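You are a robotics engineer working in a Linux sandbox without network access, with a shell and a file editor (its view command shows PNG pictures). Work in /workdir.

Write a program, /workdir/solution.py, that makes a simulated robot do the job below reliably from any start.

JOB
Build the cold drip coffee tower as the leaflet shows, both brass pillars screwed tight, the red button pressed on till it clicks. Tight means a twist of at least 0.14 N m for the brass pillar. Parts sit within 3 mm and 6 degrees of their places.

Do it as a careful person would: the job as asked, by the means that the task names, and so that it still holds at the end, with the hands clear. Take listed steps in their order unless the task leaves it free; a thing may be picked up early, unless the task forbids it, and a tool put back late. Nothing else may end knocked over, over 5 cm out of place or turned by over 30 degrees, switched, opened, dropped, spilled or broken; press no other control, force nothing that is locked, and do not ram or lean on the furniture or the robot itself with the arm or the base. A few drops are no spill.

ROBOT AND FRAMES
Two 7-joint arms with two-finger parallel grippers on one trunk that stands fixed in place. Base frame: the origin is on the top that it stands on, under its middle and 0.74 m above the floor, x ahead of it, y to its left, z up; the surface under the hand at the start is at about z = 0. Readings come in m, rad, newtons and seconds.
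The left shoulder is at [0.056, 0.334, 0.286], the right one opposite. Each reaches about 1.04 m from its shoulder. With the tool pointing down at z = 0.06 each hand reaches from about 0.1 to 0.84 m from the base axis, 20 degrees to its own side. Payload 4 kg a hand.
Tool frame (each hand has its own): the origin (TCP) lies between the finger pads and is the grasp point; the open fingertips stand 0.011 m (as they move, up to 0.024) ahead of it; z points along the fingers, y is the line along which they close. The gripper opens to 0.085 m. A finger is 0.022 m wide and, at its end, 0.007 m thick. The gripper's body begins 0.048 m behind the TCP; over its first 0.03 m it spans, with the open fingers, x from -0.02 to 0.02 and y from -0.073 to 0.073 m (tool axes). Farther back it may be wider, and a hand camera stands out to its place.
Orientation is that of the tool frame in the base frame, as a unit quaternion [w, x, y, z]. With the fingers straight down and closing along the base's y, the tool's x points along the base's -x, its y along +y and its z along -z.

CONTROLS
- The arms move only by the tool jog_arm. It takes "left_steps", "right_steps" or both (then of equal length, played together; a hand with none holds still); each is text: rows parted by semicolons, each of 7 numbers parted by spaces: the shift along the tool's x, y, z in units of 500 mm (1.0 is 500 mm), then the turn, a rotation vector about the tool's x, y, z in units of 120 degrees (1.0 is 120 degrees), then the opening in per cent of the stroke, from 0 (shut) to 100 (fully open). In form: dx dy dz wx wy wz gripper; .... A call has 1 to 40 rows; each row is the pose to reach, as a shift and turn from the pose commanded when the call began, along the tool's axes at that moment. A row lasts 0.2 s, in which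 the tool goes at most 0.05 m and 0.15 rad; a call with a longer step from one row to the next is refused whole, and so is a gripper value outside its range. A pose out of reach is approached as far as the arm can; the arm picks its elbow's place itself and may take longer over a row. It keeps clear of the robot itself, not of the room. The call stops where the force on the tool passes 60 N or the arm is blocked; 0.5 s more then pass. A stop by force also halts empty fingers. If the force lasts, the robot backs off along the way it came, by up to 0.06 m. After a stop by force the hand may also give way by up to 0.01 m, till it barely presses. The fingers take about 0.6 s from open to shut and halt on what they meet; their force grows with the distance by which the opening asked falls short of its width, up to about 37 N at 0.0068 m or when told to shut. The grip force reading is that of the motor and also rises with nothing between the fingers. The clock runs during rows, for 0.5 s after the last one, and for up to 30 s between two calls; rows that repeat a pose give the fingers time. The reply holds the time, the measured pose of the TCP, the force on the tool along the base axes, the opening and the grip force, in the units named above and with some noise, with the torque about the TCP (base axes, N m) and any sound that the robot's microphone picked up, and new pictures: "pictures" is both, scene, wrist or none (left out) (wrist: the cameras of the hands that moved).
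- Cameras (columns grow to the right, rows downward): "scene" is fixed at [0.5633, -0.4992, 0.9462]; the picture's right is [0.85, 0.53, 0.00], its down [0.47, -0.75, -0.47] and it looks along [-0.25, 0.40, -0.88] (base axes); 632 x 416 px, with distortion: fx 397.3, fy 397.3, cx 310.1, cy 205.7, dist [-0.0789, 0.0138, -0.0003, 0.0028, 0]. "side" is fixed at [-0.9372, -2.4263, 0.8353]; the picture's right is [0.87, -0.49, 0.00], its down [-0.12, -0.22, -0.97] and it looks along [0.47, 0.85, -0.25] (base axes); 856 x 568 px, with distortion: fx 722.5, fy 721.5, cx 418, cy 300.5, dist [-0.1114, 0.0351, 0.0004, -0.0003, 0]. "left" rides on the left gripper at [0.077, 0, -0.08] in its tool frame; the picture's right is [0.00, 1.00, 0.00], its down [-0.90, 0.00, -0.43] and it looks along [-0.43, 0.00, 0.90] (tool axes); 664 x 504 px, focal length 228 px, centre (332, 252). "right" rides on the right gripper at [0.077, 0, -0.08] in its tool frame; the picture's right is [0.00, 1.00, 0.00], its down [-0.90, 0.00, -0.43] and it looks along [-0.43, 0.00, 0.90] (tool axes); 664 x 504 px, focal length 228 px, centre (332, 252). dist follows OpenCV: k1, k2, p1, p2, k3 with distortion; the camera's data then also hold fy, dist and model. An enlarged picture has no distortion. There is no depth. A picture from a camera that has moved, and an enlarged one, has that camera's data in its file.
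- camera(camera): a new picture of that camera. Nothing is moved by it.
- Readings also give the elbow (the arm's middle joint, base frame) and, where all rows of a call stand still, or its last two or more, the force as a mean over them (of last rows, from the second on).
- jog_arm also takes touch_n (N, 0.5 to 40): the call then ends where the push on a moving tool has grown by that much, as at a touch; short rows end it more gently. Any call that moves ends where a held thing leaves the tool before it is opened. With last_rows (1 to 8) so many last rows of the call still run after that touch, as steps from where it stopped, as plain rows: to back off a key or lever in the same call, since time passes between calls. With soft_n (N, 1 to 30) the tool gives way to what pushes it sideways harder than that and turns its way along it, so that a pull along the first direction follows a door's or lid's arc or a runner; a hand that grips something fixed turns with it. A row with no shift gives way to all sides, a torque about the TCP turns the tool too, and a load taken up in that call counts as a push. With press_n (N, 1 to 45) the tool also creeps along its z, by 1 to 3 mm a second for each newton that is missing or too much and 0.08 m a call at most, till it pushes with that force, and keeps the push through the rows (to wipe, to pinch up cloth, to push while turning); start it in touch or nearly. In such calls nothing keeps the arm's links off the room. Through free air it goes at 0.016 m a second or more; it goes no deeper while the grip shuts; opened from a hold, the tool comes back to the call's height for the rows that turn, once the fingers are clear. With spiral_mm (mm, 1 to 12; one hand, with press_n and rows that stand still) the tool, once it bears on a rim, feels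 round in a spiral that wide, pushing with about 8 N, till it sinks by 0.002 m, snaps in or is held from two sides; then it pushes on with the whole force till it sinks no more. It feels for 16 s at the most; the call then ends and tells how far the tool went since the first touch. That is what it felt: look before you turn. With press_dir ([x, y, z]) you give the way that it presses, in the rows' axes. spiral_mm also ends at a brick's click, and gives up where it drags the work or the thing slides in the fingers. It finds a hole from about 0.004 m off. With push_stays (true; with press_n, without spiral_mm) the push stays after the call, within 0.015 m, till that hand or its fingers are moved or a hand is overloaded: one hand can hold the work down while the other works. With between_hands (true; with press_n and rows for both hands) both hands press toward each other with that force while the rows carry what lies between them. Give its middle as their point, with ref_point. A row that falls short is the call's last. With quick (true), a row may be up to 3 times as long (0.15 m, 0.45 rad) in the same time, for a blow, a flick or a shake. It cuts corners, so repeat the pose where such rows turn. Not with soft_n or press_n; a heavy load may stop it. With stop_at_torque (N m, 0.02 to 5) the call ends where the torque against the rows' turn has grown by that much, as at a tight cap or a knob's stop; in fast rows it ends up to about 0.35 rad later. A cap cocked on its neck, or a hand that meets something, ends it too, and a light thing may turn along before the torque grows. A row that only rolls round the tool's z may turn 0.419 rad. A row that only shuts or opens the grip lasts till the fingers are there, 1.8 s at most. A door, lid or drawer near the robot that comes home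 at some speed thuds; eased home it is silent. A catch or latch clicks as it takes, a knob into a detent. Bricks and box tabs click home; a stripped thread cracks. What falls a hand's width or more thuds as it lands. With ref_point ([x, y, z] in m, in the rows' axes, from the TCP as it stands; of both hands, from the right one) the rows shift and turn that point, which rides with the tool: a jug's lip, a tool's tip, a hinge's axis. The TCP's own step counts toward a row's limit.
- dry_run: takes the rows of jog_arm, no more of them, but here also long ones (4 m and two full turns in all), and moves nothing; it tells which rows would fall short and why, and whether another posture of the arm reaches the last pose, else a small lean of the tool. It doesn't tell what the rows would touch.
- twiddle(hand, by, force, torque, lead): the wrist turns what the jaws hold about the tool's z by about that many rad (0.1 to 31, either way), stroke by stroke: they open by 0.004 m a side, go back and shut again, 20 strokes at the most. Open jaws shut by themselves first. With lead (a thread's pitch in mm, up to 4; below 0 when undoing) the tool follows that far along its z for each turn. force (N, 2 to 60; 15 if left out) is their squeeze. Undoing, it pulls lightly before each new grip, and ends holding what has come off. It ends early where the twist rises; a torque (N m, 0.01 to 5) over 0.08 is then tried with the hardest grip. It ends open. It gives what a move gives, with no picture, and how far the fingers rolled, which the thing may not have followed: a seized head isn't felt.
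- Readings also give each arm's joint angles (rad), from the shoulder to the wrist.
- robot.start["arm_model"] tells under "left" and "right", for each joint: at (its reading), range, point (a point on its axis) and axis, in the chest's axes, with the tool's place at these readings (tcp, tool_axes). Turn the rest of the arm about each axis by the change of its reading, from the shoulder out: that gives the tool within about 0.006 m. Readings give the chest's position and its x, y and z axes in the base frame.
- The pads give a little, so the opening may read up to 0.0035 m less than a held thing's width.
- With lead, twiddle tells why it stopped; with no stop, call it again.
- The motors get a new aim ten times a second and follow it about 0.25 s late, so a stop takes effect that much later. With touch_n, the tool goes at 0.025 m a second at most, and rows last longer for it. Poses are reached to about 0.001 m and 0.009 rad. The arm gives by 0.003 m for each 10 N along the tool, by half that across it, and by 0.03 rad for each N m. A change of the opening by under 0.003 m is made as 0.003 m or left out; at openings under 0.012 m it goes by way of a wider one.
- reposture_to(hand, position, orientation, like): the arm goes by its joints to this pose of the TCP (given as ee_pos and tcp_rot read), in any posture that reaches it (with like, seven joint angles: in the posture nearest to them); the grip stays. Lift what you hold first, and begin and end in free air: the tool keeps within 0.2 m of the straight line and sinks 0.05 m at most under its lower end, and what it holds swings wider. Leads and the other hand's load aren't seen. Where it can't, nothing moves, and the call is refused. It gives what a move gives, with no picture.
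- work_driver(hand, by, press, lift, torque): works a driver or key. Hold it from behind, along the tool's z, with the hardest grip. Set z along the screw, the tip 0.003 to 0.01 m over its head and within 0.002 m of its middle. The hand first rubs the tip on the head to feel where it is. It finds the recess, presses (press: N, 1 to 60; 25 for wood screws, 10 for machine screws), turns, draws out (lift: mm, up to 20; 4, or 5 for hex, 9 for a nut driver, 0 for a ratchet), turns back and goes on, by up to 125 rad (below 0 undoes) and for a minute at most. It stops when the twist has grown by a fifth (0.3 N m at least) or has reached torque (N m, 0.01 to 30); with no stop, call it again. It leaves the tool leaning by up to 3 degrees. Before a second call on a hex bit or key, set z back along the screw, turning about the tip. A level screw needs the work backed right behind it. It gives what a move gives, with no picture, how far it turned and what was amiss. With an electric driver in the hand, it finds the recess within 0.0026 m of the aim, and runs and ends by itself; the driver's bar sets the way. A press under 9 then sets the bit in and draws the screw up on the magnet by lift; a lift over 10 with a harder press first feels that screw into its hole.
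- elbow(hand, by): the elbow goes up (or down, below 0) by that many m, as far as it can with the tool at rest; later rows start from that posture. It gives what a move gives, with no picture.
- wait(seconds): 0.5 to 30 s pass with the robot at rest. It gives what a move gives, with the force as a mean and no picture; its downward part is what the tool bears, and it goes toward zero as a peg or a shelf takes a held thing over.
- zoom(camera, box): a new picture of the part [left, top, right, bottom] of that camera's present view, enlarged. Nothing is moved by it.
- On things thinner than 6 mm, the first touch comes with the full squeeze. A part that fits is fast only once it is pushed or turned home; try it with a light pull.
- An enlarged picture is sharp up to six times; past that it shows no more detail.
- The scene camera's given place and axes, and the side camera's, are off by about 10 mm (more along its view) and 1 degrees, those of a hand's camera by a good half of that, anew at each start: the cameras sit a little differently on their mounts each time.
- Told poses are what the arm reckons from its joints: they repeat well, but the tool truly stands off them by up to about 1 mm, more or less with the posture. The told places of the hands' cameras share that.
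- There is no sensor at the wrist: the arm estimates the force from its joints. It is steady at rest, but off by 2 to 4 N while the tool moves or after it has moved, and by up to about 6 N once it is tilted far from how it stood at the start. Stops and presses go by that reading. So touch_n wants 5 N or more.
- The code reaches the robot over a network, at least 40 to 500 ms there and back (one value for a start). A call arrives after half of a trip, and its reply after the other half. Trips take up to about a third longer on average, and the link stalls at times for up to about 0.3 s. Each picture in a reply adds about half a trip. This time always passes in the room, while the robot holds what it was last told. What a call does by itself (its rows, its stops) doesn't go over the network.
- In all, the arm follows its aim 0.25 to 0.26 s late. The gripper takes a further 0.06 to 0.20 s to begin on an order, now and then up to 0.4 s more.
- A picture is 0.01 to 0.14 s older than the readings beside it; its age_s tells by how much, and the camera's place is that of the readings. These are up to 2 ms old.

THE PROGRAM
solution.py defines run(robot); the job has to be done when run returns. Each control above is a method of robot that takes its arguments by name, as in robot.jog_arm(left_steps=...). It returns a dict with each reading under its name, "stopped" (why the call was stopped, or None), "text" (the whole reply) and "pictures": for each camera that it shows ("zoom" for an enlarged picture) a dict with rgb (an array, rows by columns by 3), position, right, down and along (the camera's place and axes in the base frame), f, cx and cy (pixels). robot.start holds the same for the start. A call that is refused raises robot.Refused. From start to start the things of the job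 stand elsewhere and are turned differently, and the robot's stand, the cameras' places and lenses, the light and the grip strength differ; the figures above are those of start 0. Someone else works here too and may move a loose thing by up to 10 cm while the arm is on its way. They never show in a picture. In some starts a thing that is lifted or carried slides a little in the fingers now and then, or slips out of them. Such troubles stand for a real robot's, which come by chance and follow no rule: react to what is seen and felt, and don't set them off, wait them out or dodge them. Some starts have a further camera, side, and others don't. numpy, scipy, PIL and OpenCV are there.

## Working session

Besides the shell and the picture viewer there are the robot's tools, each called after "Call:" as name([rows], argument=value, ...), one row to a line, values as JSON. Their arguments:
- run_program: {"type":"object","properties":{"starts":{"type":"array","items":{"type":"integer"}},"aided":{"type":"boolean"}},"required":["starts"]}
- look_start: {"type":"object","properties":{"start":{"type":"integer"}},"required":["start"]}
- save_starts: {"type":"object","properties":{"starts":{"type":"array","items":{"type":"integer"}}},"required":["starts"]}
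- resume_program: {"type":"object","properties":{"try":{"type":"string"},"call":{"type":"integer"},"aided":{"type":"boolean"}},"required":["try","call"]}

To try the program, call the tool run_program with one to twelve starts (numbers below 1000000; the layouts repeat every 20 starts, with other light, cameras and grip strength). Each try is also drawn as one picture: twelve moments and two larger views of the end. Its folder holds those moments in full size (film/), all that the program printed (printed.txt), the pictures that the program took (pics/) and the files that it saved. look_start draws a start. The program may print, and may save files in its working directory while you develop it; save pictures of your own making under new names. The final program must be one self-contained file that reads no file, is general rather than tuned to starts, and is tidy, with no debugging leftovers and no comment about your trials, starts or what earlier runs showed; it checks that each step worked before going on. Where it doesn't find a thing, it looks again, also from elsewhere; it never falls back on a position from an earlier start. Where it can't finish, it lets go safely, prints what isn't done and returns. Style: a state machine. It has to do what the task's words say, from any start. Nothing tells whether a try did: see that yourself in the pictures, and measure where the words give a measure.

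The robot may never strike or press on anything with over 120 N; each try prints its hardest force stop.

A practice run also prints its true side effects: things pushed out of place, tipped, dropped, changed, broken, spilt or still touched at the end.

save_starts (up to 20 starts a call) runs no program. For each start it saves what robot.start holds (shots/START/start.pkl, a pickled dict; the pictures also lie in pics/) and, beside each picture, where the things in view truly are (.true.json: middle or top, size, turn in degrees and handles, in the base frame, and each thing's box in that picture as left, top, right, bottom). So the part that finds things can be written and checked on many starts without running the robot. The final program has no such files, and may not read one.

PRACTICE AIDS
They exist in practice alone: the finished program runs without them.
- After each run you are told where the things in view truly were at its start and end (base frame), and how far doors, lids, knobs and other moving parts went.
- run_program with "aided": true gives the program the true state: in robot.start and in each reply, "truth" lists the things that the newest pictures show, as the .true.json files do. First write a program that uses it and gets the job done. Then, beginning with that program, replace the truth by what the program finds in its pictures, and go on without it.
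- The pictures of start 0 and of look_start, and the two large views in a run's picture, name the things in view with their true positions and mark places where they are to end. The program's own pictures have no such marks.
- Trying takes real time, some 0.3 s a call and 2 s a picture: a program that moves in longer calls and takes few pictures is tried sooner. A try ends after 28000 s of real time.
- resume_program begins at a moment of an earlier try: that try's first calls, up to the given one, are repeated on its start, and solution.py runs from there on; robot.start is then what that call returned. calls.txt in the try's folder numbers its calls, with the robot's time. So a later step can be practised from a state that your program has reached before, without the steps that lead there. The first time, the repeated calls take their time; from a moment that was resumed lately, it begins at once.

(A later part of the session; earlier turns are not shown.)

```bash
cd /workdir; cat src/l_lookout.py src/k_plans.py
```

```text
# ------------------------------------------------------------------- looking

SURVEY_POSES = {"right": ((0.40, -0.08, -20), (0.47, -0.33, -45), (0.27, -0.42, -110), (0.20, -0.13, -70)),
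                "left": ((0.38, 0.14, 15), (0.47, 0.33, 45), (0.19, 0.18, 70))}
SURVEY_CHANGES = (0, 0, 0), (0.05, 0.06, 35), (-0.03, -0.05, -30)
PARKING = (0.45, 0.36), (0.36, 0.42), (0.45, 0.22), (0.17, 0.62)
MOVED_AT_MOST = 0.13


def camera_at(place, yaw, lean):
    """The pose of the tool that has its camera at a place."""
    axes = tool_axes(yaw, lean)
    return Pose(place - axes @ HAND_CAMERA.p, axes)


class Lookout:
    """Takes the pictures, and keeps the scene true to them."""

    def __init__(self, arms, scene):
        self.arms, self.scene = arms, scene
        self.changes = itertools.cycle(SURVEY_CHANGES)

    # ................................................... placing the cameras

    def bring(self, arm, goal, gap=TRAVEL_GAP):
        """Brings an empty hand to a pose, if there is a free way."""
        room = self.scene.room(arm)
        if norm(goal.p - arm.aim.p) > 0.04 or norm(goal.R - arm.aim.R).sum() > 0.3:
            found = room.gap(goal, FULL_OPENING) > gap and room.reaches(goal) and room.route([(goal, FULL_OPENING, ())])
            if not found:
                return False
            arm.travel(found[1], FULL_OPENING)
        room.raise_elbow()
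        return True

    def park(self, arm, spot=None):
        """Puts an idle hand high up on its own side, if need be as far as can be from a spot."""
        places = [x * EX + y * arm.outward + 0.42 * UP for x, y in PARKING]
        if spot is not None:
            places.sort(key=lambda place: -norm((np.linspace(arm.chain.shoulder, place, 6)[2:] - spot)[:, :2]).min())
        return any(self.bring(arm, camera_at(place, arm.outward[1] * yaw, 0)) for place in places for yaw in (0.8, -0.8))

    def watch(self, arm, spot):
        """Puts an idle hand aside, where its camera sees a spot of the tower."""
        posts = self.scene.tower["base"].pose.yaw
        bearings = arm.outward[1] * np.radians([90, 75, 105, 60])
        return any(self.bring(arm, camera_at(spot * [1, 1, 0] + 0.33 * heading(bearing) + UP * max(0.23, spot[2] + 0.1),
                                             bearing + np.pi, np.radians(22)), 0.025)
                   for bearing in sorted(bearings, key=lambda bearing: abs(np.sin(bearing - posts)) < 0.35))

    def overview(self):
        """Views of the whole table from above, each time from other places."""
        views, change = [], np.array(next(self.changes))
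        for arm in self.arms:
            if self.scene.things():
                self.park(arm.other)
            for x, y, yaw in SURVEY_POSES[arm.side] + change * [1, arm.outward[1], arm.outward[1]]:
                place = np.array([x, y, 0.4])
                if self.bring(arm, camera_at(place, np.radians(yaw), np.radians(-8)), 0):
                    views += [arm.look(), arm.look(place * [1, 1, 0], 0.2)]
        return views

    def look_closer(self, thing):
        """An enlarged view of a thing from above, by a free hand."""
        arms = sorted(self.arms, key=lambda arm: norm(arm.chain.shoulder - thing.middle))
        for arm in (arm for arm in arms if not arm.load):
            seen = (arm.pose * HAND_CAMERA).local(thing.middle)
            in_view = seen[2] < 0.3 and abs(seen[0]) < 0.6 * seen[2] and -0.9 * seen[2] < seen[1] < 0.1 * seen[2]
            if in_view or self.hover(arm, thing.middle, (0, 45, -45, 90, -90, 135, -135, 180)):
                return [arm.look(thing.middle, thing.shape.size + 0.015)]
        return []

    def hover(self, arm, spot, turns):
        """Puts an empty hand's camera over a spot, after the first of the turns (degrees) that leaves it room."""
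        yaw = Pose(R=arm.pose.R @ POINTING_DOWN).yaw
        return any(self.bring(arm, camera_at(spot + UP * height - 0.05 * heading(way), way, 0))
                   for height in (0.26, 0.34) for way in yaw + np.radians(turns))

    # ............................................................ loose parts

    def survey(self):
        """Finds what stands on the table and isn't known yet. Returns the kinds that are still missing."""
        scene, views, missing = self.scene, self.overview(), list(SEARCH_ORDER)
        if not scene.things():
            scene.low, scene.high = table_bounds(views)
        for thing in scene.things():
            missing.remove(thing.kind)
        for kind in tuple(missing):
            thing = self.seek(kind, views, scene.low, scene.high, scene.things())
            if thing:
                scene.add(thing)
                missing.remove(kind)
        return missing

    def seek(self, kind, views, low, high, others, **how):
        """Finds a thing between two corners of the table; where the views leave doubt, it looks closer."""
        for _ in range(3):
            thing, sure = Search(kind, views, others, **how).best(low, high)
            if sure >= SURE:
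                return thing
            if sure < 0.15 or kind in ("leaflet", "mat"):
                return None
            closer = self.look_closer(thing)
            thing, sure = Search(kind, closer, others, **how).near(thing) if closer else (thing, sure)
            if sure >= 0.32:
                return thing
            others = [*others, thing]
        return None

    def recheck(self, arm, part):
        """Looks whether a part and its neighbours are in their places. Tells whether one of them has moved."""
        scene, whole, changed = self.scene, arm.look(), False
        seen, sure = self.refind(part, [arm.look(part.middle, part.shape.size + 0.015)])
        missing = [part] if sure < LIKELY else []
        if not missing:
            changed = norm(seen.middle - part.middle) > 0.008 or angle_between(seen.pose.axis, part.pose.axis) > 0.1
            scene.relocate(part, seen.pose)
        missing += [thing for thing in (*scene.loose, scene.platform) if thing is not part
                    and norm(thing.middle - part.middle) < 0.22 and is_gone(thing, whole, scene.things(thing))]
        for thing in missing:
            if thing is scene.platform:
                changed |= self.track_tower(arm)
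                continue
            seen = self.seek(thing.kind, [whole], *scene.around(thing.middle, MOVED_AT_MOST), scene.things(thing),
                             fallen=thing is part)
            if seen:
                changed |= thing is part or norm(seen.middle - thing.middle) > 0.008
                scene.relocate(thing, seen.pose)
            elif thing is part:
                scene.loose.remove(part)
                scene.lost_at = part.middle
                raise Trouble("it is no longer where it was")
        return changed

    def refit(self, part, views):
        """A loose part, fitted at its known place, and its evidence."""
        others = self.scene.things(part)
        leeway = leeway_of([0.002, 0.002, 0.0007], 0.02 * (part.pose.tilt > 0.01), 0.02 * (not part.shape.round))
        seen = fit(part, views, leeway, others)
        return seen, evidence(seen, views, others)

    def refind(self, part, views):
        """The same, at that place or near it; unless it shows plainly, it may also have fallen over."""
        found, level = self.refit(part, views), self.scene.off_support(part) and part.bottom
        for fallen in (False, True):
            if not fallen or found[1] < PLAIN:
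                found = likeliest([found, Search(part.kind, views, self.scene.things(part), fallen, level).near(part)])
        return found

    def measure_part(self, arm, part):
        """Measures a loose part from just before the fingers."""
        seen, sure = self.refit(part, [arm.look(part.middle, part.shape.size + 0.005)])
        if sure < LIKELY:
            raise Trouble("it is not under the hand")
        part.pose = seen.pose

    def find_anew(self, kind):
        """Looks for a lost part: round the place where it was lost, on the tower's boards, then all over the table."""
        scene, place = self.scene, self.scene.lost_at
        scene.lost_at = None
        if place is not None:
            below = Thing("deck", upright(place * [1, 1, 0]))
            self.look_closer(below)
            views = [arm.look(*zoom) for arm in self.arms for zoom in ((), (below.middle, 0.12))]
            areas = [(*scene.around(place, 0.16), None)]
            areas += [(*scene.around(board.middle, 0.08), board.pose.p[2] + 2 * board.shape.bodies[0].half[2])
                      for board in scene.boards if norm((board.middle - place)[:2]) < 0.15]
            for low, high, level in areas:
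                thing = self.seek(kind, views, low, high, scene.things(), fallen=True, level=level)
                if thing:
                    return thing
        views = self.overview()
        if kind == "rod" and not any(thing.kind == "socket" for thing in scene.fixed):
            kind = "stand"
        return self.seek(kind, views, scene.low, scene.high, scene.things(), fallen=True)

    # .............................................................. the tower

    def track_tower(self, arm):
        """Brings the tower's known place up to date. Tells whether it has moved much."""
        scene, platform = self.scene, self.scene.platform
        others = scene.things(platform)
        views = [arm.look(platform.middle, 0.1)]
        seen = fit(platform, views, leeway_of([0.003, 0.003, 0.001], 0, 0.04), others)
        if evidence(seen, views, others) > 0.15:
            scene.move_tower(platform, seen.pose)
            return False
        search = Search(platform.kind, [each.look() for each in self.arms], [*scene.fixed, *scene.loose],
                        level=platform.pose.p[2])
        seen, sure = search.best(*scene.around(platform.middle, MOVED_AT_MOST))
        if sure < LIKELY:
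            raise Trouble("the tower is not to be seen")
        scene.move_tower(platform, seen.pose.turned(UP * np.pi * (seen.pose.R[:, 0] @ platform.pose.R[:, 0] < 0)))
        return True

    def measure_mate(self, arm, mate):
        """Where the mate's spot is, from close by."""
        thing = self.scene.tower[mate.step]
        point, radius = mate.focus
        views, spread = [arm.look(thing.pose.apply(point), radius + 0.005)], 0.003 if thing.kind == "rod" else 0.001
        seen = fit(thing, views, leeway_of([spread, spread, 0.0007]), self.scene.things(thing), mate.focus)
        return seen.pose.apply(point)

    def side_view(self, arm, thing):
        """The other hand's view of a thing over the tower, shifted to agree with this hand's measure of the tower."""
        platform = self.scene.platform
        view = arm.other.look((thing.middle + platform.middle) / 2, norm(thing.middle - platform.middle) / 2 + 0.06)
        seen = fit(platform, [view.masked(thing)], leeway_of(0.002), self.scene.things(platform))
        return view.shifted(platform.pose.p - seen.pose.p)

    def measure_load(self, arm, from_side=False):
        """Sees whether the part has slid in the fingers; with the other hand's view, also just how it sits there."""
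        held, others, found = arm.held, self.scene.things(), []
        views = [arm.look(held.middle - 0.008 * UP, held.shape.size + 0.016, load=False)]
        views += [self.side_view(arm, held)] if from_side else []
        closing = unit(arm.pose.R[:, 1] * [1, 1, 0])
        axes = np.column_stack([np.cross(closing, UP), closing, UP])
        lever = held.middle - held.pose.apply(UP * (GRIPS[held.kind].tips + 4) * MM)
        moves = [(0, 0.7, 2.2), (0, 2, 2.2)] if from_side else [(0, 0.4, 0.6)]
        for slide, aside, down in np.array([*moves, (4, 0.7, 2.2), (11, 0.7, 2.2), (19, 0.7, 2.2)]) * MM:
            leeway = leeway_of([aside, 0.4 * MM, down], [0.006, 0.06 if slide else 0.02], 0.005 * (not held.shape.round),
                               axes, lever)
            seen = fit(held.at(held.pose.lifted(-slide)), views, leeway, others)
            found.append((seen, evidence(seen, views, others) - 0.06 * bool(found)))
        if from_side or likeliest(found) is not found[0]:
            arm.load = held.at(arm.pose.inverse() * likeliest(found)[0].pose)

    def inspect(self, arm, part, widely):
        """The part as both hands see it at its place on the tower, or widely round that, and how surely."""
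        views, others = [arm.look(part.middle, part.shape.size + 0.012), self.side_view(arm, part)], self.scene.things()
        spin = 0.02 * (not part.shape.round)
        found = [fit(part, views, leeway_of([0.0015, 0.0015, 0.003], 0.04, spin), others)]
        found += [fit(part.at(part.pose.lifted(up)), views, leeway_of(0.004, 0.12, 3 * spin), others)
                  for up in (0.003, 0.01, 0.02) if widely]
        return likeliest((seen, evidence(seen, views, others)) for seen in found)


def is_gone(thing, view, others):
    """Whether the view shows the thing's place plainly, without the thing."""
    skin = thing.pose.apply(thing.shape.skin(thing.pose.local(view.camera.p)))
    if len(skin) == 0 or in_sight(view, skin, others).mean() < 0.8:
        return False
    return evidence(fit(thing, [view], leeway_of([0.002, 0.002, 0.001]), others), [view], others) < 0.15


# --------------------------------------------------------- choosing the grips

LEANS = np.radians([0, -8, 8, -17, 17, -32, 32, 45, -55, -72, -90])
LET_GO = 0.012
FIRST_LIFT = 0.04


class Plan(NamedTuple):
    """How a part is to be taken: the hand's pose in the part's frame, and its opening on the way there."""
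    hold: Pose
    opening: float


def hold_on(kind, spin, lean):
    """The tool's pose in the frame of a part that it grips, spun about the part's axis and leaning from it."""
    grip, axes = GRIPS[kind], tool_axes(spin, lean)
    past = np.interp(abs(lean), [0.8, np.pi / 2], [0, 6 * MM])
    tips = np.array([np.clip(lean / 0.5, -1, 1) * 7 * MM, 0, finger_reach(grip.width * MM) - past])
    return Pose(UP * (grip.tips + 4.5 * abs(np.sin(lean))) * MM - axes @ tips, axes)


def bites(kind, hold):
    """Whether enough of the part lies between the pads."""
    grip = GRIPS[kind]
    line = hold.local(UP * np.arange(max(grip.tips, 0) + 0.5, grip.top)[:, None] * MM)
    between = np.abs(line / MM - (0, 0, finger_reach(grip.width * MM) / MM - 18.5)) < (11.5, 2, 18.5)
    return between.all(axis=1).sum() >= min(10, 0.55 * len(line))


def spins_of(part):
    """The turns about a part's axis that make no difference to it."""
    if not part.shape.round:
        return 0, np.pi
    return np.arctan2(part.pose.R[2, 1], part.pose.R[2, 0]) + np.radians(np.arange(0, 360, 10))


def drawn_back(pose, height):
    """The pose, drawn back along its fingers until their tips are at a height."""
    return pose.moved(backward(pose) * max(0, height + 0.025 - pose.p[2]))


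def lookout_over(part, hold):
    """The pose from which the hand sees a part, and then goes straight to it."""
    return drawn_back(part.pose * hold, max(TRAVEL_HEIGHT, part.top + 0.03))


def turning(arm, goal):
    """What it costs the arm to turn its hand to a pose: the turn itself, and nearness to the wrist's limit."""
    reach = goal.p - arm.chain.hand * goal.axis - arm.chain.shoulder
    yaw = Pose(R=shortest_turn(goal.axis, -UP) @ goal.R @ POINTING_DOWN).yaw
    wrist = wrap(yaw - np.arctan2(reach[1], reach[0]) - np.pi) * -arm.outward[1]
    return 0.4 * abs(wrist - arm.posture[6]) + 3 * max(0, abs(wrist) - 2.1)


def best_first(costed, count=24):
    return [each for _, each in sorted(costed, key=lambda pair: pair[0])[:count]]


def grips(room, part, lean):
    """The ways to take the part that leave the hand room, the best first."""
    arm, width, plans = room.arm, GRIPS[part.kind].width * MM, []
    floor = part.bottom + 3 * MM if part.bottom > 0.017 and part.pose.tilt > 0.3 else 0
    for spin in spins_of(part):
        grasp = part.pose * hold_on(part.kind, spin, lean)
        lift = max(0, MM - room.headroom(grasp, width), floor - finger_tips(grasp, width))
        grasp = grasp.lifted(lift)
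        hold = part.pose.inverse() * grasp
        if grasp.axis[2] > -0.5 or not bites(part.kind, hold) or not room.reaches(grasp):
            continue
        lowest = hand_corners(grasp, width)[:, 2].min()
        for slack in (0.024, 0.012):
            opening = min(width + slack, FULL_OPENING)
            way = [grasp, *arm.line(grasp, lookout_over(part, hold), 0.025)]
            gap = min(*(room.gap(grasp.lifted(up), width, floor=lowest) for up in (0, FIRST_LIFT / 2, FIRST_LIFT)),
                      *(room.gap(pose, opening, floor=lowest) for pose in way))
            if gap > 0.002 and room.headroom(grasp, opening) > 0:
                cost = turning(arm, grasp) + (0.024 - slack) * 150 + 300 * (lift - min(gap, 0.015))
                plans.append((cost, Plan(hold, opening)))
    return best_first(plans)


def placings(room, load, place, floor=0.0):
    """The poses of the hand, with a load at a place, that leave it room, the best first.

    The hand goes no lower than the floor.
    """
    arm, width, found = room.arm, GRIPS[load.kind].width * MM, []
    for spin in spins_of(load.at(upright(place.p))):
        hand = place.turned(UP * spin) * load.pose.inverse()
        low = hand.lifted(max(0, floor - finger_tips(hand, width)))
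        if room.headroom(low, width) < 0.5 * MM or not room.reaches(low):
            continue
        gap = min(room.gap(low.lifted(up), opening, floor=hand_corners(low, width)[:, 2].min() + 2 * MM)
                  for up in (0, 0.015, 0.03, 0.06) for opening in (width, width + LET_GO))
        if gap > 0.002:
            found.append((turning(arm, hand) - 400 * min(gap, 0.012), hand))
    return best_first(found)


def free_places(scene, arm, part):
    """Level places far from other things, within the arm's reach and best within both arms', to put a part on."""
    places = ground_grid((0.14, scene.low[1] + 0.1), scene.high - 0.08, 0.02).reshape(-1, 3)
    things = scene.things(part)
    solid = np.concatenate([thing.pose.apply(thing.shape.points)[:, :2] for thing in things if thing.kind != "mat"])
    room = cKDTree(solid).query(places[:, :2])[0] - part.shape.size
    for mat in (thing for thing in things if thing.kind == "mat"):
        room[np.abs(mat.shape.outside(mat.pose.local(places))) < part.shape.size + 0.01] = 0
    handy = [np.abs(norm((places - each.chain.shoulder)[:, :2]) - 0.47) < 0.16 for each in (arm, arm.other)]
    places[:, 2] = support_height(things, places, "part")
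    cost = norm(places - part.middle) - 8 * np.minimum(room, 0.08) - 0.5 * handy[1]
    usable = (room > 0.03) & handy[0]
    return best_first(zip(cost[usable], places[usable]), 8)
```

```bash
cd /workdir; cat src/g_arm.py src/h_room.py src/i_steps.py src/j_scene.py
```

```text
# ---------------------------------------------------------------------- arms

ROW_SHIFT, ROW_TURN, ROWS_A_CALL = 0.045, 0.14, 40
PICTURE = np.array([664.0, 504.0])
LINK_RADIUS = 0.055
TOUCH = 7.0
FELL_SHORT = "it fell short"
TRUNK = np.array([(0, 0, 0.03), (0.04, 0, 0.085), (-0.07, 0, 0.085)] + [(-0.03 * i, 0, 0.1 + 0.1 * i) for i in range(6)])


class Trouble(Exception):
    """Something did not go as it was meant to."""


class Slip(Trouble):
    """The held thing has left the fingers."""


def link_balls(joints):
    """Middles of balls along the upper arm and the forearm, for the joints' points of one or more postures."""
    shares = np.linspace(0, 1, 8)[:, None]
    return np.concatenate([joints[..., a, None, :] * (1 - shares) + joints[..., b, None, :] * shares
                           for a, b in ((1, 3), (3, 5))], axis=-2)


class Arm:
    """One arm with its hand and camera: what it reads, what it holds and how it is moved."""

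    def __init__(self, robot, side):
        start = robot.start
        self.robot, self.side, self.outward = robot, side, EY if side == "left" else -EY
        self.chain = Chain(start["arm_model"][side], Pose(start["chest position"], np.transpose(start["chest axes"])))
        self.column = self.chain.shoulder * [1, 1, 0] + UP * np.linspace(0, self.chain.shoulder[2], 8)[:, None]
        self.other, self.load, self.mount, self.gain, self.heard = None, None, Pose(), 1.0, ""
        self.camera_offsets = np.zeros((0, 7))
        self.take_in(start)
        self.aim, self.asked = self.pose, FULL_OPENING

    def take_in(self, reply):
        reading = {key[len(self.side) + 1:]: value for key, value in reply.items() if key.startswith(self.side)}
        w, x, y, z = reading["tcp_rot"]
        self.pose = Pose(reading["ee_pos"], Rotation.from_quat([x, y, z, w]).as_matrix())
        self.posture, self.opening = np.array(reading["joint angles"]), reading["grip_width"]
        self.heard += reply.get("heard", "")

    @property
    def held(self):
        """The load, where it is in the room."""
        return self.load.at(self.pose * self.load.pose)

    @property
    def holding(self):
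        """Whether something keeps the fingers from closing as far as they were asked to."""
        return self.opening > self.asked + 0.8 * MM

    @property
    def joints(self):
        return self.chain.forward(self.posture[None])[0][0]

    def line(self, start, end, step=ROW_SHIFT, posture=None):
        """Poses along a straight move; from a given posture, the hand turns the way that its wrist has room."""
        swings = [shortest_turn(-UP, pose.axis) for pose in (start, end)]
        first, last = (Pose(R=swing.T @ pose.R @ POINTING_DOWN).yaw for swing, pose in zip(swings, (start, end)))
        swing, change, spin = turn_vector(swings[0]), np.subtract(*map(turn_vector, swings[::-1])), wrap(last - first)
        if posture is not None:
            a, b = (pose.p - self.chain.hand * pose.axis - self.chain.shoulder for pose in (start, end))
            sense = -self.outward[1]
            wrist = posture[6] + sense * (spin - np.arctan2(b[1], b[0]) + np.arctan2(a[1], a[0]))
            spin += sense * (wrap(wrist) - wrist)
        count = int(max(norm(end.p - start.p) / step, (norm(change) + abs(spin)) / ROW_TURN)) + 1
        return [Pose(start.p + share * (end.p - start.p), turn(swing + share * change) @ tool_axes(first + share * spin))
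                for share in np.arange(1, count + 1) / count]

    def jog(self, poses, opening=None, **options):
        """Goes through the poses, a row each. Returns why the robot stopped before their end, if it did."""
        self.asked = self.asked if opening is None else float(np.clip(opening, 0, FULL_OPENING))
        for i in range(0, len(poses), ROWS_A_CALL):
            start, part = self.aim, poses[i:i + ROWS_A_CALL]
            rows = [(*start.local(pose.p) / 0.5, *turn_vector(start.R.T @ pose.R) / np.radians(120),
                     100 * self.asked / FULL_OPENING) for pose in part]
            steps = ";".join(" ".join(f"{number:.6f}" for number in row) for row in rows)
            stop = self.command(self.robot.jog_arm, **{f"{self.side}_steps": steps}, **options)
            if stop and "row's line" in stop:
                self.aim = min(part, key=lambda pose: norm(pose.p - self.pose.p))
                along = unit(part[-1].p - start.p)
                self.aim = self.aim.moved(along * (along @ (self.pose.p - self.aim.p)))
            if stop or "press_n" in options:
                return stop
            off, turned = self.pose.p - part[-1].p, turn_vector(self.pose.R @ part[-1].R.T)
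            if norm(off) > 0.008 or norm(turned) > 0.06:
                return FELL_SHORT
            trust = min(0.3 + 2 * norm(part[-1].p - start.p), 0.7)
            self.aim = part[-1].turned(trust * turned).moved(trust * off)
        return None

    def command(self, control, **arguments):
        """Calls one of the robot's controls and goes on from where that leaves the hand."""
        reply = control(**arguments)
        self.take_in(reply)
        self.aim = self.pose
        if self.load and ("left the tool" in (reply["stopped"] or "") or not self.holding):
            raise Slip(f"the {self.load.kind} slipped out of the fingers")
        return reply["stopped"]

    def travel(self, poses, opening=None, **options):
        """Goes through the poses in free air."""
        stop = self.jog(poses, opening, **options)
        if stop == FELL_SHORT and norm(self.pose.p - poses[-1].p) < 0.025:
            stop = self.jog(self.line(self.aim, poses[-1], 0.015), **options)
        if stop:
            raise Trouble(f"the {self.side} arm stopped: {stop}")

    def go(self, goal, opening=None, step=ROW_SHIFT, **options):
        self.travel(self.line(self.aim, goal, step), opening, **options)

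    def settle(self, goal, step=0.02, **options):
        """Goes to a pose nearby, and again while the arm misses it by more than its usual play."""
        for _ in range(4):
            self.go(goal, step=step, **options)
            if norm((goal.p - self.pose.p)[:2]) < 0.8 * MM and norm(turn_vector(self.pose.R.T @ goal.R)) < 0.009:
                break

    def lower(self, height, step=0.002, touch=TOUCH):
        """Goes straight down until the TCP is at a height. Tells whether the hand met something before."""
        return bool(self.jog(self.line(self.aim, self.aim.lifted(height - self.aim.p[2]), step), touch_n=touch))

    def grip(self, opening):
        self.jog([self.aim], opening)

    def blocks(self):
        """Convex blocks that cover the arm, without its hand."""
        ball = 0.9 * LINK_RADIUS * unit(np.array(list(np.ndindex(3, 3, 3))) - 1.0)
        return [middle + ball for middle in (*self.column, *link_balls(self.joints))]

    def calibrate_camera(self):
        """Learns where the camera sits and how it renders colours. The hand has to be open."""
        pictures = [self.picture(), self.picture(PICTURE * [0.5, 0.75], 2)]
        self.mount, _ = calibrate([View(picture, opening=self.opening) for picture in pictures])
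        self.gain = white_balance(View(pictures[0], self.mount, self.opening))

    def picture(self, middle=PICTURE / 2, times=1):
        if times > 1:
            half = PICTURE / 2 / times
            middle = np.clip(middle, half, PICTURE - half)
            box = [float(edge) for edge in (*(middle - half), *(middle + half))]
            picture = self.robot.zoom(camera=self.side, box=box)["pictures"]["zoom"]
        else:
            picture = self.robot.camera(camera=self.side)["pictures"][self.side]
        return {**picture, "position": self.camera_place(picture["position"])}

    def camera_place(self, told):
        """The camera's told place, less its steady offsets (along the tool's and the base's axes) from the tool's."""
        axes = np.hstack([self.pose.R, np.eye(3)])
        rows = np.vstack([self.camera_offsets, np.column_stack([axes, told - self.pose.apply(HAND_CAMERA.p)])])
        self.camera_offsets = rows
        return told - axes @ np.linalg.lstsq(rows[:, :6], rows[:, 6], rcond=0.05)[0]

    def look(self, point=None, radius=None, load=True):
        """A new view: the whole one, or an enlarged one of a ball round a point. With load, that counts as in the way."""
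        if point is None:
            picture = self.picture()
        else:
            seen = (self.pose * HAND_CAMERA * self.mount).local(point)
            depth = max(seen[2], 0.03)
            picture = self.picture(PICTURE / 2 + 228 * seen[:2] / depth, min(6, 1.1 * depth ** 2 / norm(seen) / radius))
        other_hand = self.other.pose.apply(box_corners(*hand_boxes(self.other.opening)))
        trunk = TRUNK[:, None] + box_corners(np.zeros((1, 3)), np.full((1, 3), 0.045))
        view = View(picture, self.mount, self.opening, self.gain, [*self.blocks(), *self.other.blocks(), *other_hand, *trunk])
        return view.masked(self.held) if load and self.load else view


# ------------------------------------------------------------------ planning

TRAVEL_HEIGHT = 0.13
TRAVEL_GAP = 0.015
SLIDE = 0.025
JOINT_MARGIN = 0.04
HUBS = (0.38, 0.2), (0.45, 0.0), (0.47, 0.33)


class Way(NamedTuple):
    """Rows that the arm can follow, with the pose and the posture in which they leave it."""
    rows: list
    pose: Pose
    posture: np.ndarray


def backward(pose):
    """The shift along the fingers that takes the hand one unit higher."""
    return pose.axis / min(pose.axis[2], -0.5)


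class Room:
    """All that one arm has to keep clear of, and the ways between it."""

    def __init__(self, arm, things, walls, alone=False):
        self.arm, self.things, self.walls = arm, things, walls
        other = arm.other
        hand = other.pose.apply([(0, -0.035, -0.01), (0, 0.035, -0.01), (0, -0.04, -0.06), (0, 0.04, -0.06),
                                 (0.06, 0, -0.11), (0.03, 0, -0.16), (0, 0, -0.11), (0, 0, -0.21), (0, 0, -0.26)])
        self.balls = np.concatenate([TRUNK, other.column, *([] if alone else [link_balls(other.joints), hand])])
        solid = [thing.pose.apply(thing.shape.points) for thing in things if thing.kind != "mat"]
        balls = np.concatenate([self.balls, arm.column])
        self.points = np.concatenate([balls, *solid])
        self.radii = LINK_RADIUS * (np.arange(len(self.points)) < len(balls))
        self.tree, self.ball_tree = cKDTree(np.concatenate([[(0, 0, -1)], *solid])), cKDTree(self.balls)
        self._departures = {}

    def gap(self, pose, opening, load=None, floor=-1.0):
        """How far the hand at a pose keeps from all above the floor, but for the table and the mats.

        A load counts too, with the room that it would take if it slid down in the fingers.
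        """
        middles, halves = hand_boxes(opening)
        points = pose.local(self.points)
        near = np.all(np.abs(points - (0.025, 0, -0.14)) < (0.11, 0.12, 0.25) + self.radii[:, None], axis=1)
        near &= self.points[:, 2] + self.radii > floor
        beyond = np.abs(points[near].T[:, None] - middles.T[:, :, None]) - halves.T[:, :, None]
        beyond[0, -2:], beyond[1, -2:] = norm(points[near, :2]) - halves[-2:, :1], -1
        gaps = (np.sqrt(np.sum(np.maximum(beyond, 0) ** 2, axis=0)) + np.minimum(beyond.max(axis=0), 0)).min(axis=0)
        gap = (gaps - self.radii[near]).min(initial=0.03)
        for slide in (0, SLIDE) if load else ():
            points = (pose * load.pose).lifted(-slide).local(self.points) - load.shape.middle
            gap = min(gap, (np.maximum(load.shape.outside(points), np.abs(points[:, 2]) - load.shape.middle[2])
                            - self.radii).min())
        return min(gap, (self.walls - hand_corners(pose, opening)[:, :2]).min())

    def headroom(self, pose, opening):
        """How far the hand at a pose keeps above the table and the mats."""
        corners = hand_corners(pose, opening)
        return (corners[:, 2] - support_height(self.things, corners, "hand")).min()

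    def links_free(self, postures):
        """Whether the arm's links keep clear of all, for each of the postures."""
        links = link_balls(self.arm.chain.forward(postures)[0])[:, 2:]
        gaps = [self.tree.query(links, distance_upper_bound=0.1)[0], (self.walls - links[..., :2]).min(axis=2),
                links[..., 2], self.ball_tree.query(links)[0] - LINK_RADIUS]
        return np.min(gaps, axis=(0, 2)) > LINK_RADIUS + 0.025

    def raise_elbow(self):
        """Brings the elbow, which drifts as the arm works, back up as far as there is room."""
        arm = self.arm
        postures = arm.chain.rising(arm.posture)
        free = self.links_free(postures)
        heights = arm.chain.forward(postures)[0][np.cumsum(~free & (np.cumsum(free) > 0)) == 0, 3, 2]
        if heights[-1] > heights[0] + 0.012:
            arm.command(arm.robot.elbow, hand=arm.side, by=float(heights[-1] - heights[0]))

    def reaches(self, pose):
        postures = self.arm.chain.postures(pose)
        return len(postures) and self.links_free(postures).any()

    def extend(self, way, end, opening=None, least=TRAVEL_GAP):
        """The way, led on straight to a pose; None unless the arm has room for that.

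        With an opening, the hand too has to keep the least gap, or the one that it sets out with.
        """
        if way is None or norm(end.p - way.pose.p) + norm(end.R - way.pose.R).sum() < 1e-6:
            return way
        chain, leg = self.arm.chain, self.arm.line(way.pose, end, 0.04, way.posture)
        postures = chain.follow(way.posture, leg)
        if postures is None or chain.margin(postures).min() < min(JOINT_MARGIN, chain.margin(way.posture) - 0.005):
            return None
        if not self.links_free(postures)[2 * (not way.rows):].all():
            return None
        if opening is not None:
            least = min(least, self.least_gap(way.pose, opening))
            if any(self.gap(pose, opening, self.arm.load) <= least for pose in leg):
                return None
        return Way([*way.rows, *way.rows[-1:], *leg], end, postures[-1])

    def least_gap(self, pose, opening):
        """The gap to keep near a pose: the usual one, or what the pose itself leaves."""
        return min(TRAVEL_GAP, self.gap(pose, opening, self.arm.load) - MM)

    def travel_height(self, pose):
        """The height at which the hand, turned as at a pose, and its load pass over all loose things."""
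        load = self.arm.load
        return TRAVEL_HEIGHT + max(0.025, pose.p[2] - load.at(pose * load.pose).bottom if load else 0)

    def departures(self, opening, detour):
        """The ways up from where the hand is, the lowest first; with a detour, they lead on to an open place."""
        if (opening, detour) not in self._departures:
            arm, start = self.arm, self.arm.aim
            here, low = Way([], start, arm.posture), self.travel_height(start)
            if detour:
                hubs = [Pose(x * EX + y * arm.outward + UP * z, start.R) for z in (low + 0.04, low + 0.16) for x, y in HUBS]
                firsts = [*self.departures(opening, False), here]
                ways = [next(filter(None, (self.extend(way, hub, opening) for way in firsts)), None) for hub in hubs]
            else:
                rises = dict.fromkeys(max(0, height - start.p[2]) for height in (*np.arange(low, 0.46, 0.05), low - 0.025))
                ways = [self.extend(here, start.lifted(rise), opening)
                        or self.extend(here, start.moved(backward(start) * rise), opening) for rise in rises]
            self._departures[opening, detour] = [way for way in ways if way and self.gap(way.pose, opening, arm.load) > MM]
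        return self._departures[opening, detour]

    def route(self, goals):
        """The first of the goals to which a way is free, by its number, and the rows that lead there; or None.

        A goal is a pose, the hand's opening on the way, and the poses to which the arm has to go on from there.
        """
        goals = [(i, *goal) for i, goal in enumerate(goals)]
        for first, detour in itertools.product(range(0, len(goals), 6), (False, True)):
            for i, goal, opening, onward in goals[first:first + 6]:
                least = self.least_gap(goal, opening)
                for way in self.departures(opening, detour):
                    if detour:
                        way = self.extend(way, Pose(way.pose.p, goal.R), opening)
                    height = way and max(way.pose.p[2] * (not detour or way.pose.p[2] > 0.25), self.travel_height(goal))
                    for pose in (goal.lifted(max(0, height - goal.p[2])), goal) if way else ():
                        way = self.extend(way, pose, opening, least)
                    if functools.reduce(self.extend, onward, way):
                        return i, way.rows or [goal]
        return None


# ------------------------------------------------------------ leaflet's steps

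class Grip(NamedTuple):
    """Where a part is taken, in mm: the heights between which the fingers hold it, and its width there.
    They are asked to close by the squeeze more."""
    tips: float
    top: float
    width: float
    squeeze: float = 8


GRIPS = {
    "coaster": Grip(3.5, 9, 58), "carafe": Grip(16, 36, 56), "collar": Grip(6, 14, 46, 5), "deck": Grip(-2, 8, 60),
    "pillar": Grip(30, 66, 18), "chamber": Grip(22, 52, 42), "filter": Grip(35, 43, 12), "spreader": Grip(6, 13, 46),
    "finial": Grip(3, 14, 18), "seat": Grip(28, 39, 19.6), "rod": Grip(40, 83, 5.2), "stand": Grip(40, 83, 5.2),
    "tank": Grip(18, 46, 58), "lid": Grip(12, 20, 19.6), "button": Grip(4, 14, 16),
}


class Mate(NamedTuple):
    """The spot that takes a part: on what an earlier step built, where on that (mm) and how far round it to look."""
    step: str
    x: float
    z: float
    radius: float

    @property
    def focus(self):
        return np.array([self.x, 0, self.z]) * MM, self.radius * MM


class Step(NamedTuple):
    """A part and its mates. In mm: how far below them it ends, over how much of that way it is guided,
    and how far short of its place it stands after a light push. A gate is a mate that it passes on its way."""
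    name: str
    kind: str
    mates: tuple
    depth: float
    guided: float
    short: float = 0
    gate: Mate = None


STUDS = Mate("base", -SPAN, 121, 24), Mate("base", SPAN, 121, 24)
PINS = Mate("first pillar", 0, 87, 24), Mate("second pillar", 0, 87, 24)
CHAMBER_RIM = Mate("chamber", 0, 52, 26)
ROD_TIP = Mate("rod", 0, 85, 14)
STEPS = (
    Step("coaster", "coaster", (Mate("base", 0, 20.3, 38),), 2.3, 2.3),
    Step("carafe", "carafe", (Mate("coaster", 0, 9, 32),), 2.8, 2.8),
    Step("collar", "collar", (Mate("carafe", 0, 56, 26),), 6.8, 6.8),
    Step("lower deck", "deck", STUDS, 21, 21),
    Step("first pillar", "pillar", STUDS[:1], 13, 13, 4.5),
    Step("second pillar", "pillar", STUDS[1:], 13, 13, 4.5),
    Step("chamber", "chamber", (Mate("lower deck", 0, 8, 45),), 14, 14),
    Step("filter", "filter", (CHAMBER_RIM,), 48, 48),
    Step("spreader", "spreader", (CHAMBER_RIM,), 6, 6),
    Step("upper deck", "deck", PINS, 20.2, 20.2),
    Step("first finial", "finial", PINS[:1], 12.2, 12.2),
    Step("second finial", "finial", PINS[1:], 12.2, 12.2),
    Step("seat", "seat", (Mate("upper deck", 0, 8, 45),), 22.2, 22.2),
    Step("rod", "rod", (Mate("seat", 0, 40, 18),), 28.5, 28.5),
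    Step("tank", "tank", (Mate("seat", 0, 40, 32),), 13.8, 13.8),
    Step("lid", "lid", (Mate("tank", 0, 46, 33),), 7, 7, gate=ROD_TIP),
    Step("button", "button", (ROD_TIP,), 9, 9, 4.5),
)
LID_BORE = 6 * MM


# ----------------------------------------------------------------- the table

PLAIN, SURE, LIKELY = 0.5, 0.4, 0.25
SEARCH_ORDER = ("leaflet mat mat base deck deck coaster tank collar chamber spreader seat pillar pillar filter "
                "finial finial button lid stand carafe ring").split()


class Scene:
    """What is known of the table: the things that stay, the loose parts and the tower as far as it is built."""

    def __init__(self):
        self.fixed, self.loose, self.tower, self.lost_at = [], [], {}, None
        self.low, self.high = np.array([-0.06, -0.6]), np.array([0.66, 0.62])

    def things(self, *without):
        return [thing for thing in (*self.fixed, *self.loose, *self.tower.values()) if thing not in without]

    def room(self, arm, *without, alone=False):
        """The room that an arm has; alone, the other arm is thought away."""
        return Room(arm, self.things(*without), self.high + 0.01, alone)

    def off_support(self, thing):
        """Whether a thing rests on something other than what its kind usually has under it."""
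        return abs(support_height(self.fixed, thing.middle[None], thing.kind)[0] - thing.bottom) > 3.5 * MM

    def rest(self, thing):
        """Puts a thing that was measured a little off the table, a mat or its bars onto them."""
        if thing.pose.tilt < 0.04:
            thing.pose = upright(thing.pose.p, thing.pose.yaw)
        for kind in (thing.kind, "any"):
            off = support_height(self.fixed, thing.middle[None], kind)[0] - thing.bottom
            if abs(off) < 3.5 * MM and thing.kind in GRIPS:
                thing.pose = thing.pose.lifted(off)

    def add(self, thing):
        self.rest(thing)
        for socket in [other for other in self.fixed if other.kind == "socket"]:
            if thing.kind == "rod" and thing.pose.tilt < 0.3 and norm(thing.pose.p - socket.pose.p) < 0.025:
                self.fixed.remove(socket)
                thing = Thing("stand", socket.pose)
        if thing.kind == "base":
            self.tower["base"] = thing
        else:
            (self.loose if thing.kind in GRIPS else self.fixed).append(thing)

    def parts(self, kind):
        """The loose parts of a kind; the stand is the rod in its socket."""
        return [thing for thing in self.loose if kind == ("rod" if thing.kind == "stand" else thing.kind)]

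    def take(self, thing):
        """Takes a part off the table and returns it."""
        self.loose.remove(thing)
        if thing.kind != "stand":
            return thing
        self.fixed.append(Thing("socket", thing.pose))
        return Thing("rod", thing.pose)

    def relocate(self, thing, pose):
        """Notes a loose thing's new pose, turned about its axis as little as its shape allows."""
        if thing.shape.round:
            pose = Pose(pose.p, shortest_turn(thing.pose.axis, pose.axis) @ thing.pose.R)
        else:
            pose = pose * upright((0, 0, 0), np.pi * (pose.R[:, 0] @ thing.pose.R[:, 0] < 0))
        thing.pose = pose
        self.rest(thing)

    def around(self, place, radius):
        """The corners of the piece of table round a place."""
        return np.maximum(place[:2] - radius, self.low), np.minimum(place[:2] + radius, self.high)

    @property
    def boards(self):
        return [thing for thing in self.tower.values() if not thing.shape.round]

    @property
    def platform(self):
        return self.boards[-1]

    @property
    def top(self):
        return max(thing.top for thing in self.tower.values())

    def move_tower(self, thing, pose):
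        """Takes the whole tower along with one of its parts, which was seen at a new pose."""
        change = pose * thing.pose.inverse()
        for part in self.tower.values():
            part.pose = change * part.pose

    def spots(self, step):
        """Where the step's mates are."""
        return [self.tower[mate.step].pose.apply(mate.focus[0]) for mate in step.mates]

    def seated(self, step, spots):
        """The pose in which the step's part ends."""
        yaw = np.arctan2(*(spots[-1] - spots[0])[1::-1])
        return upright(np.mean(spots, axis=0) - UP * step.depth * MM, yaw)
```

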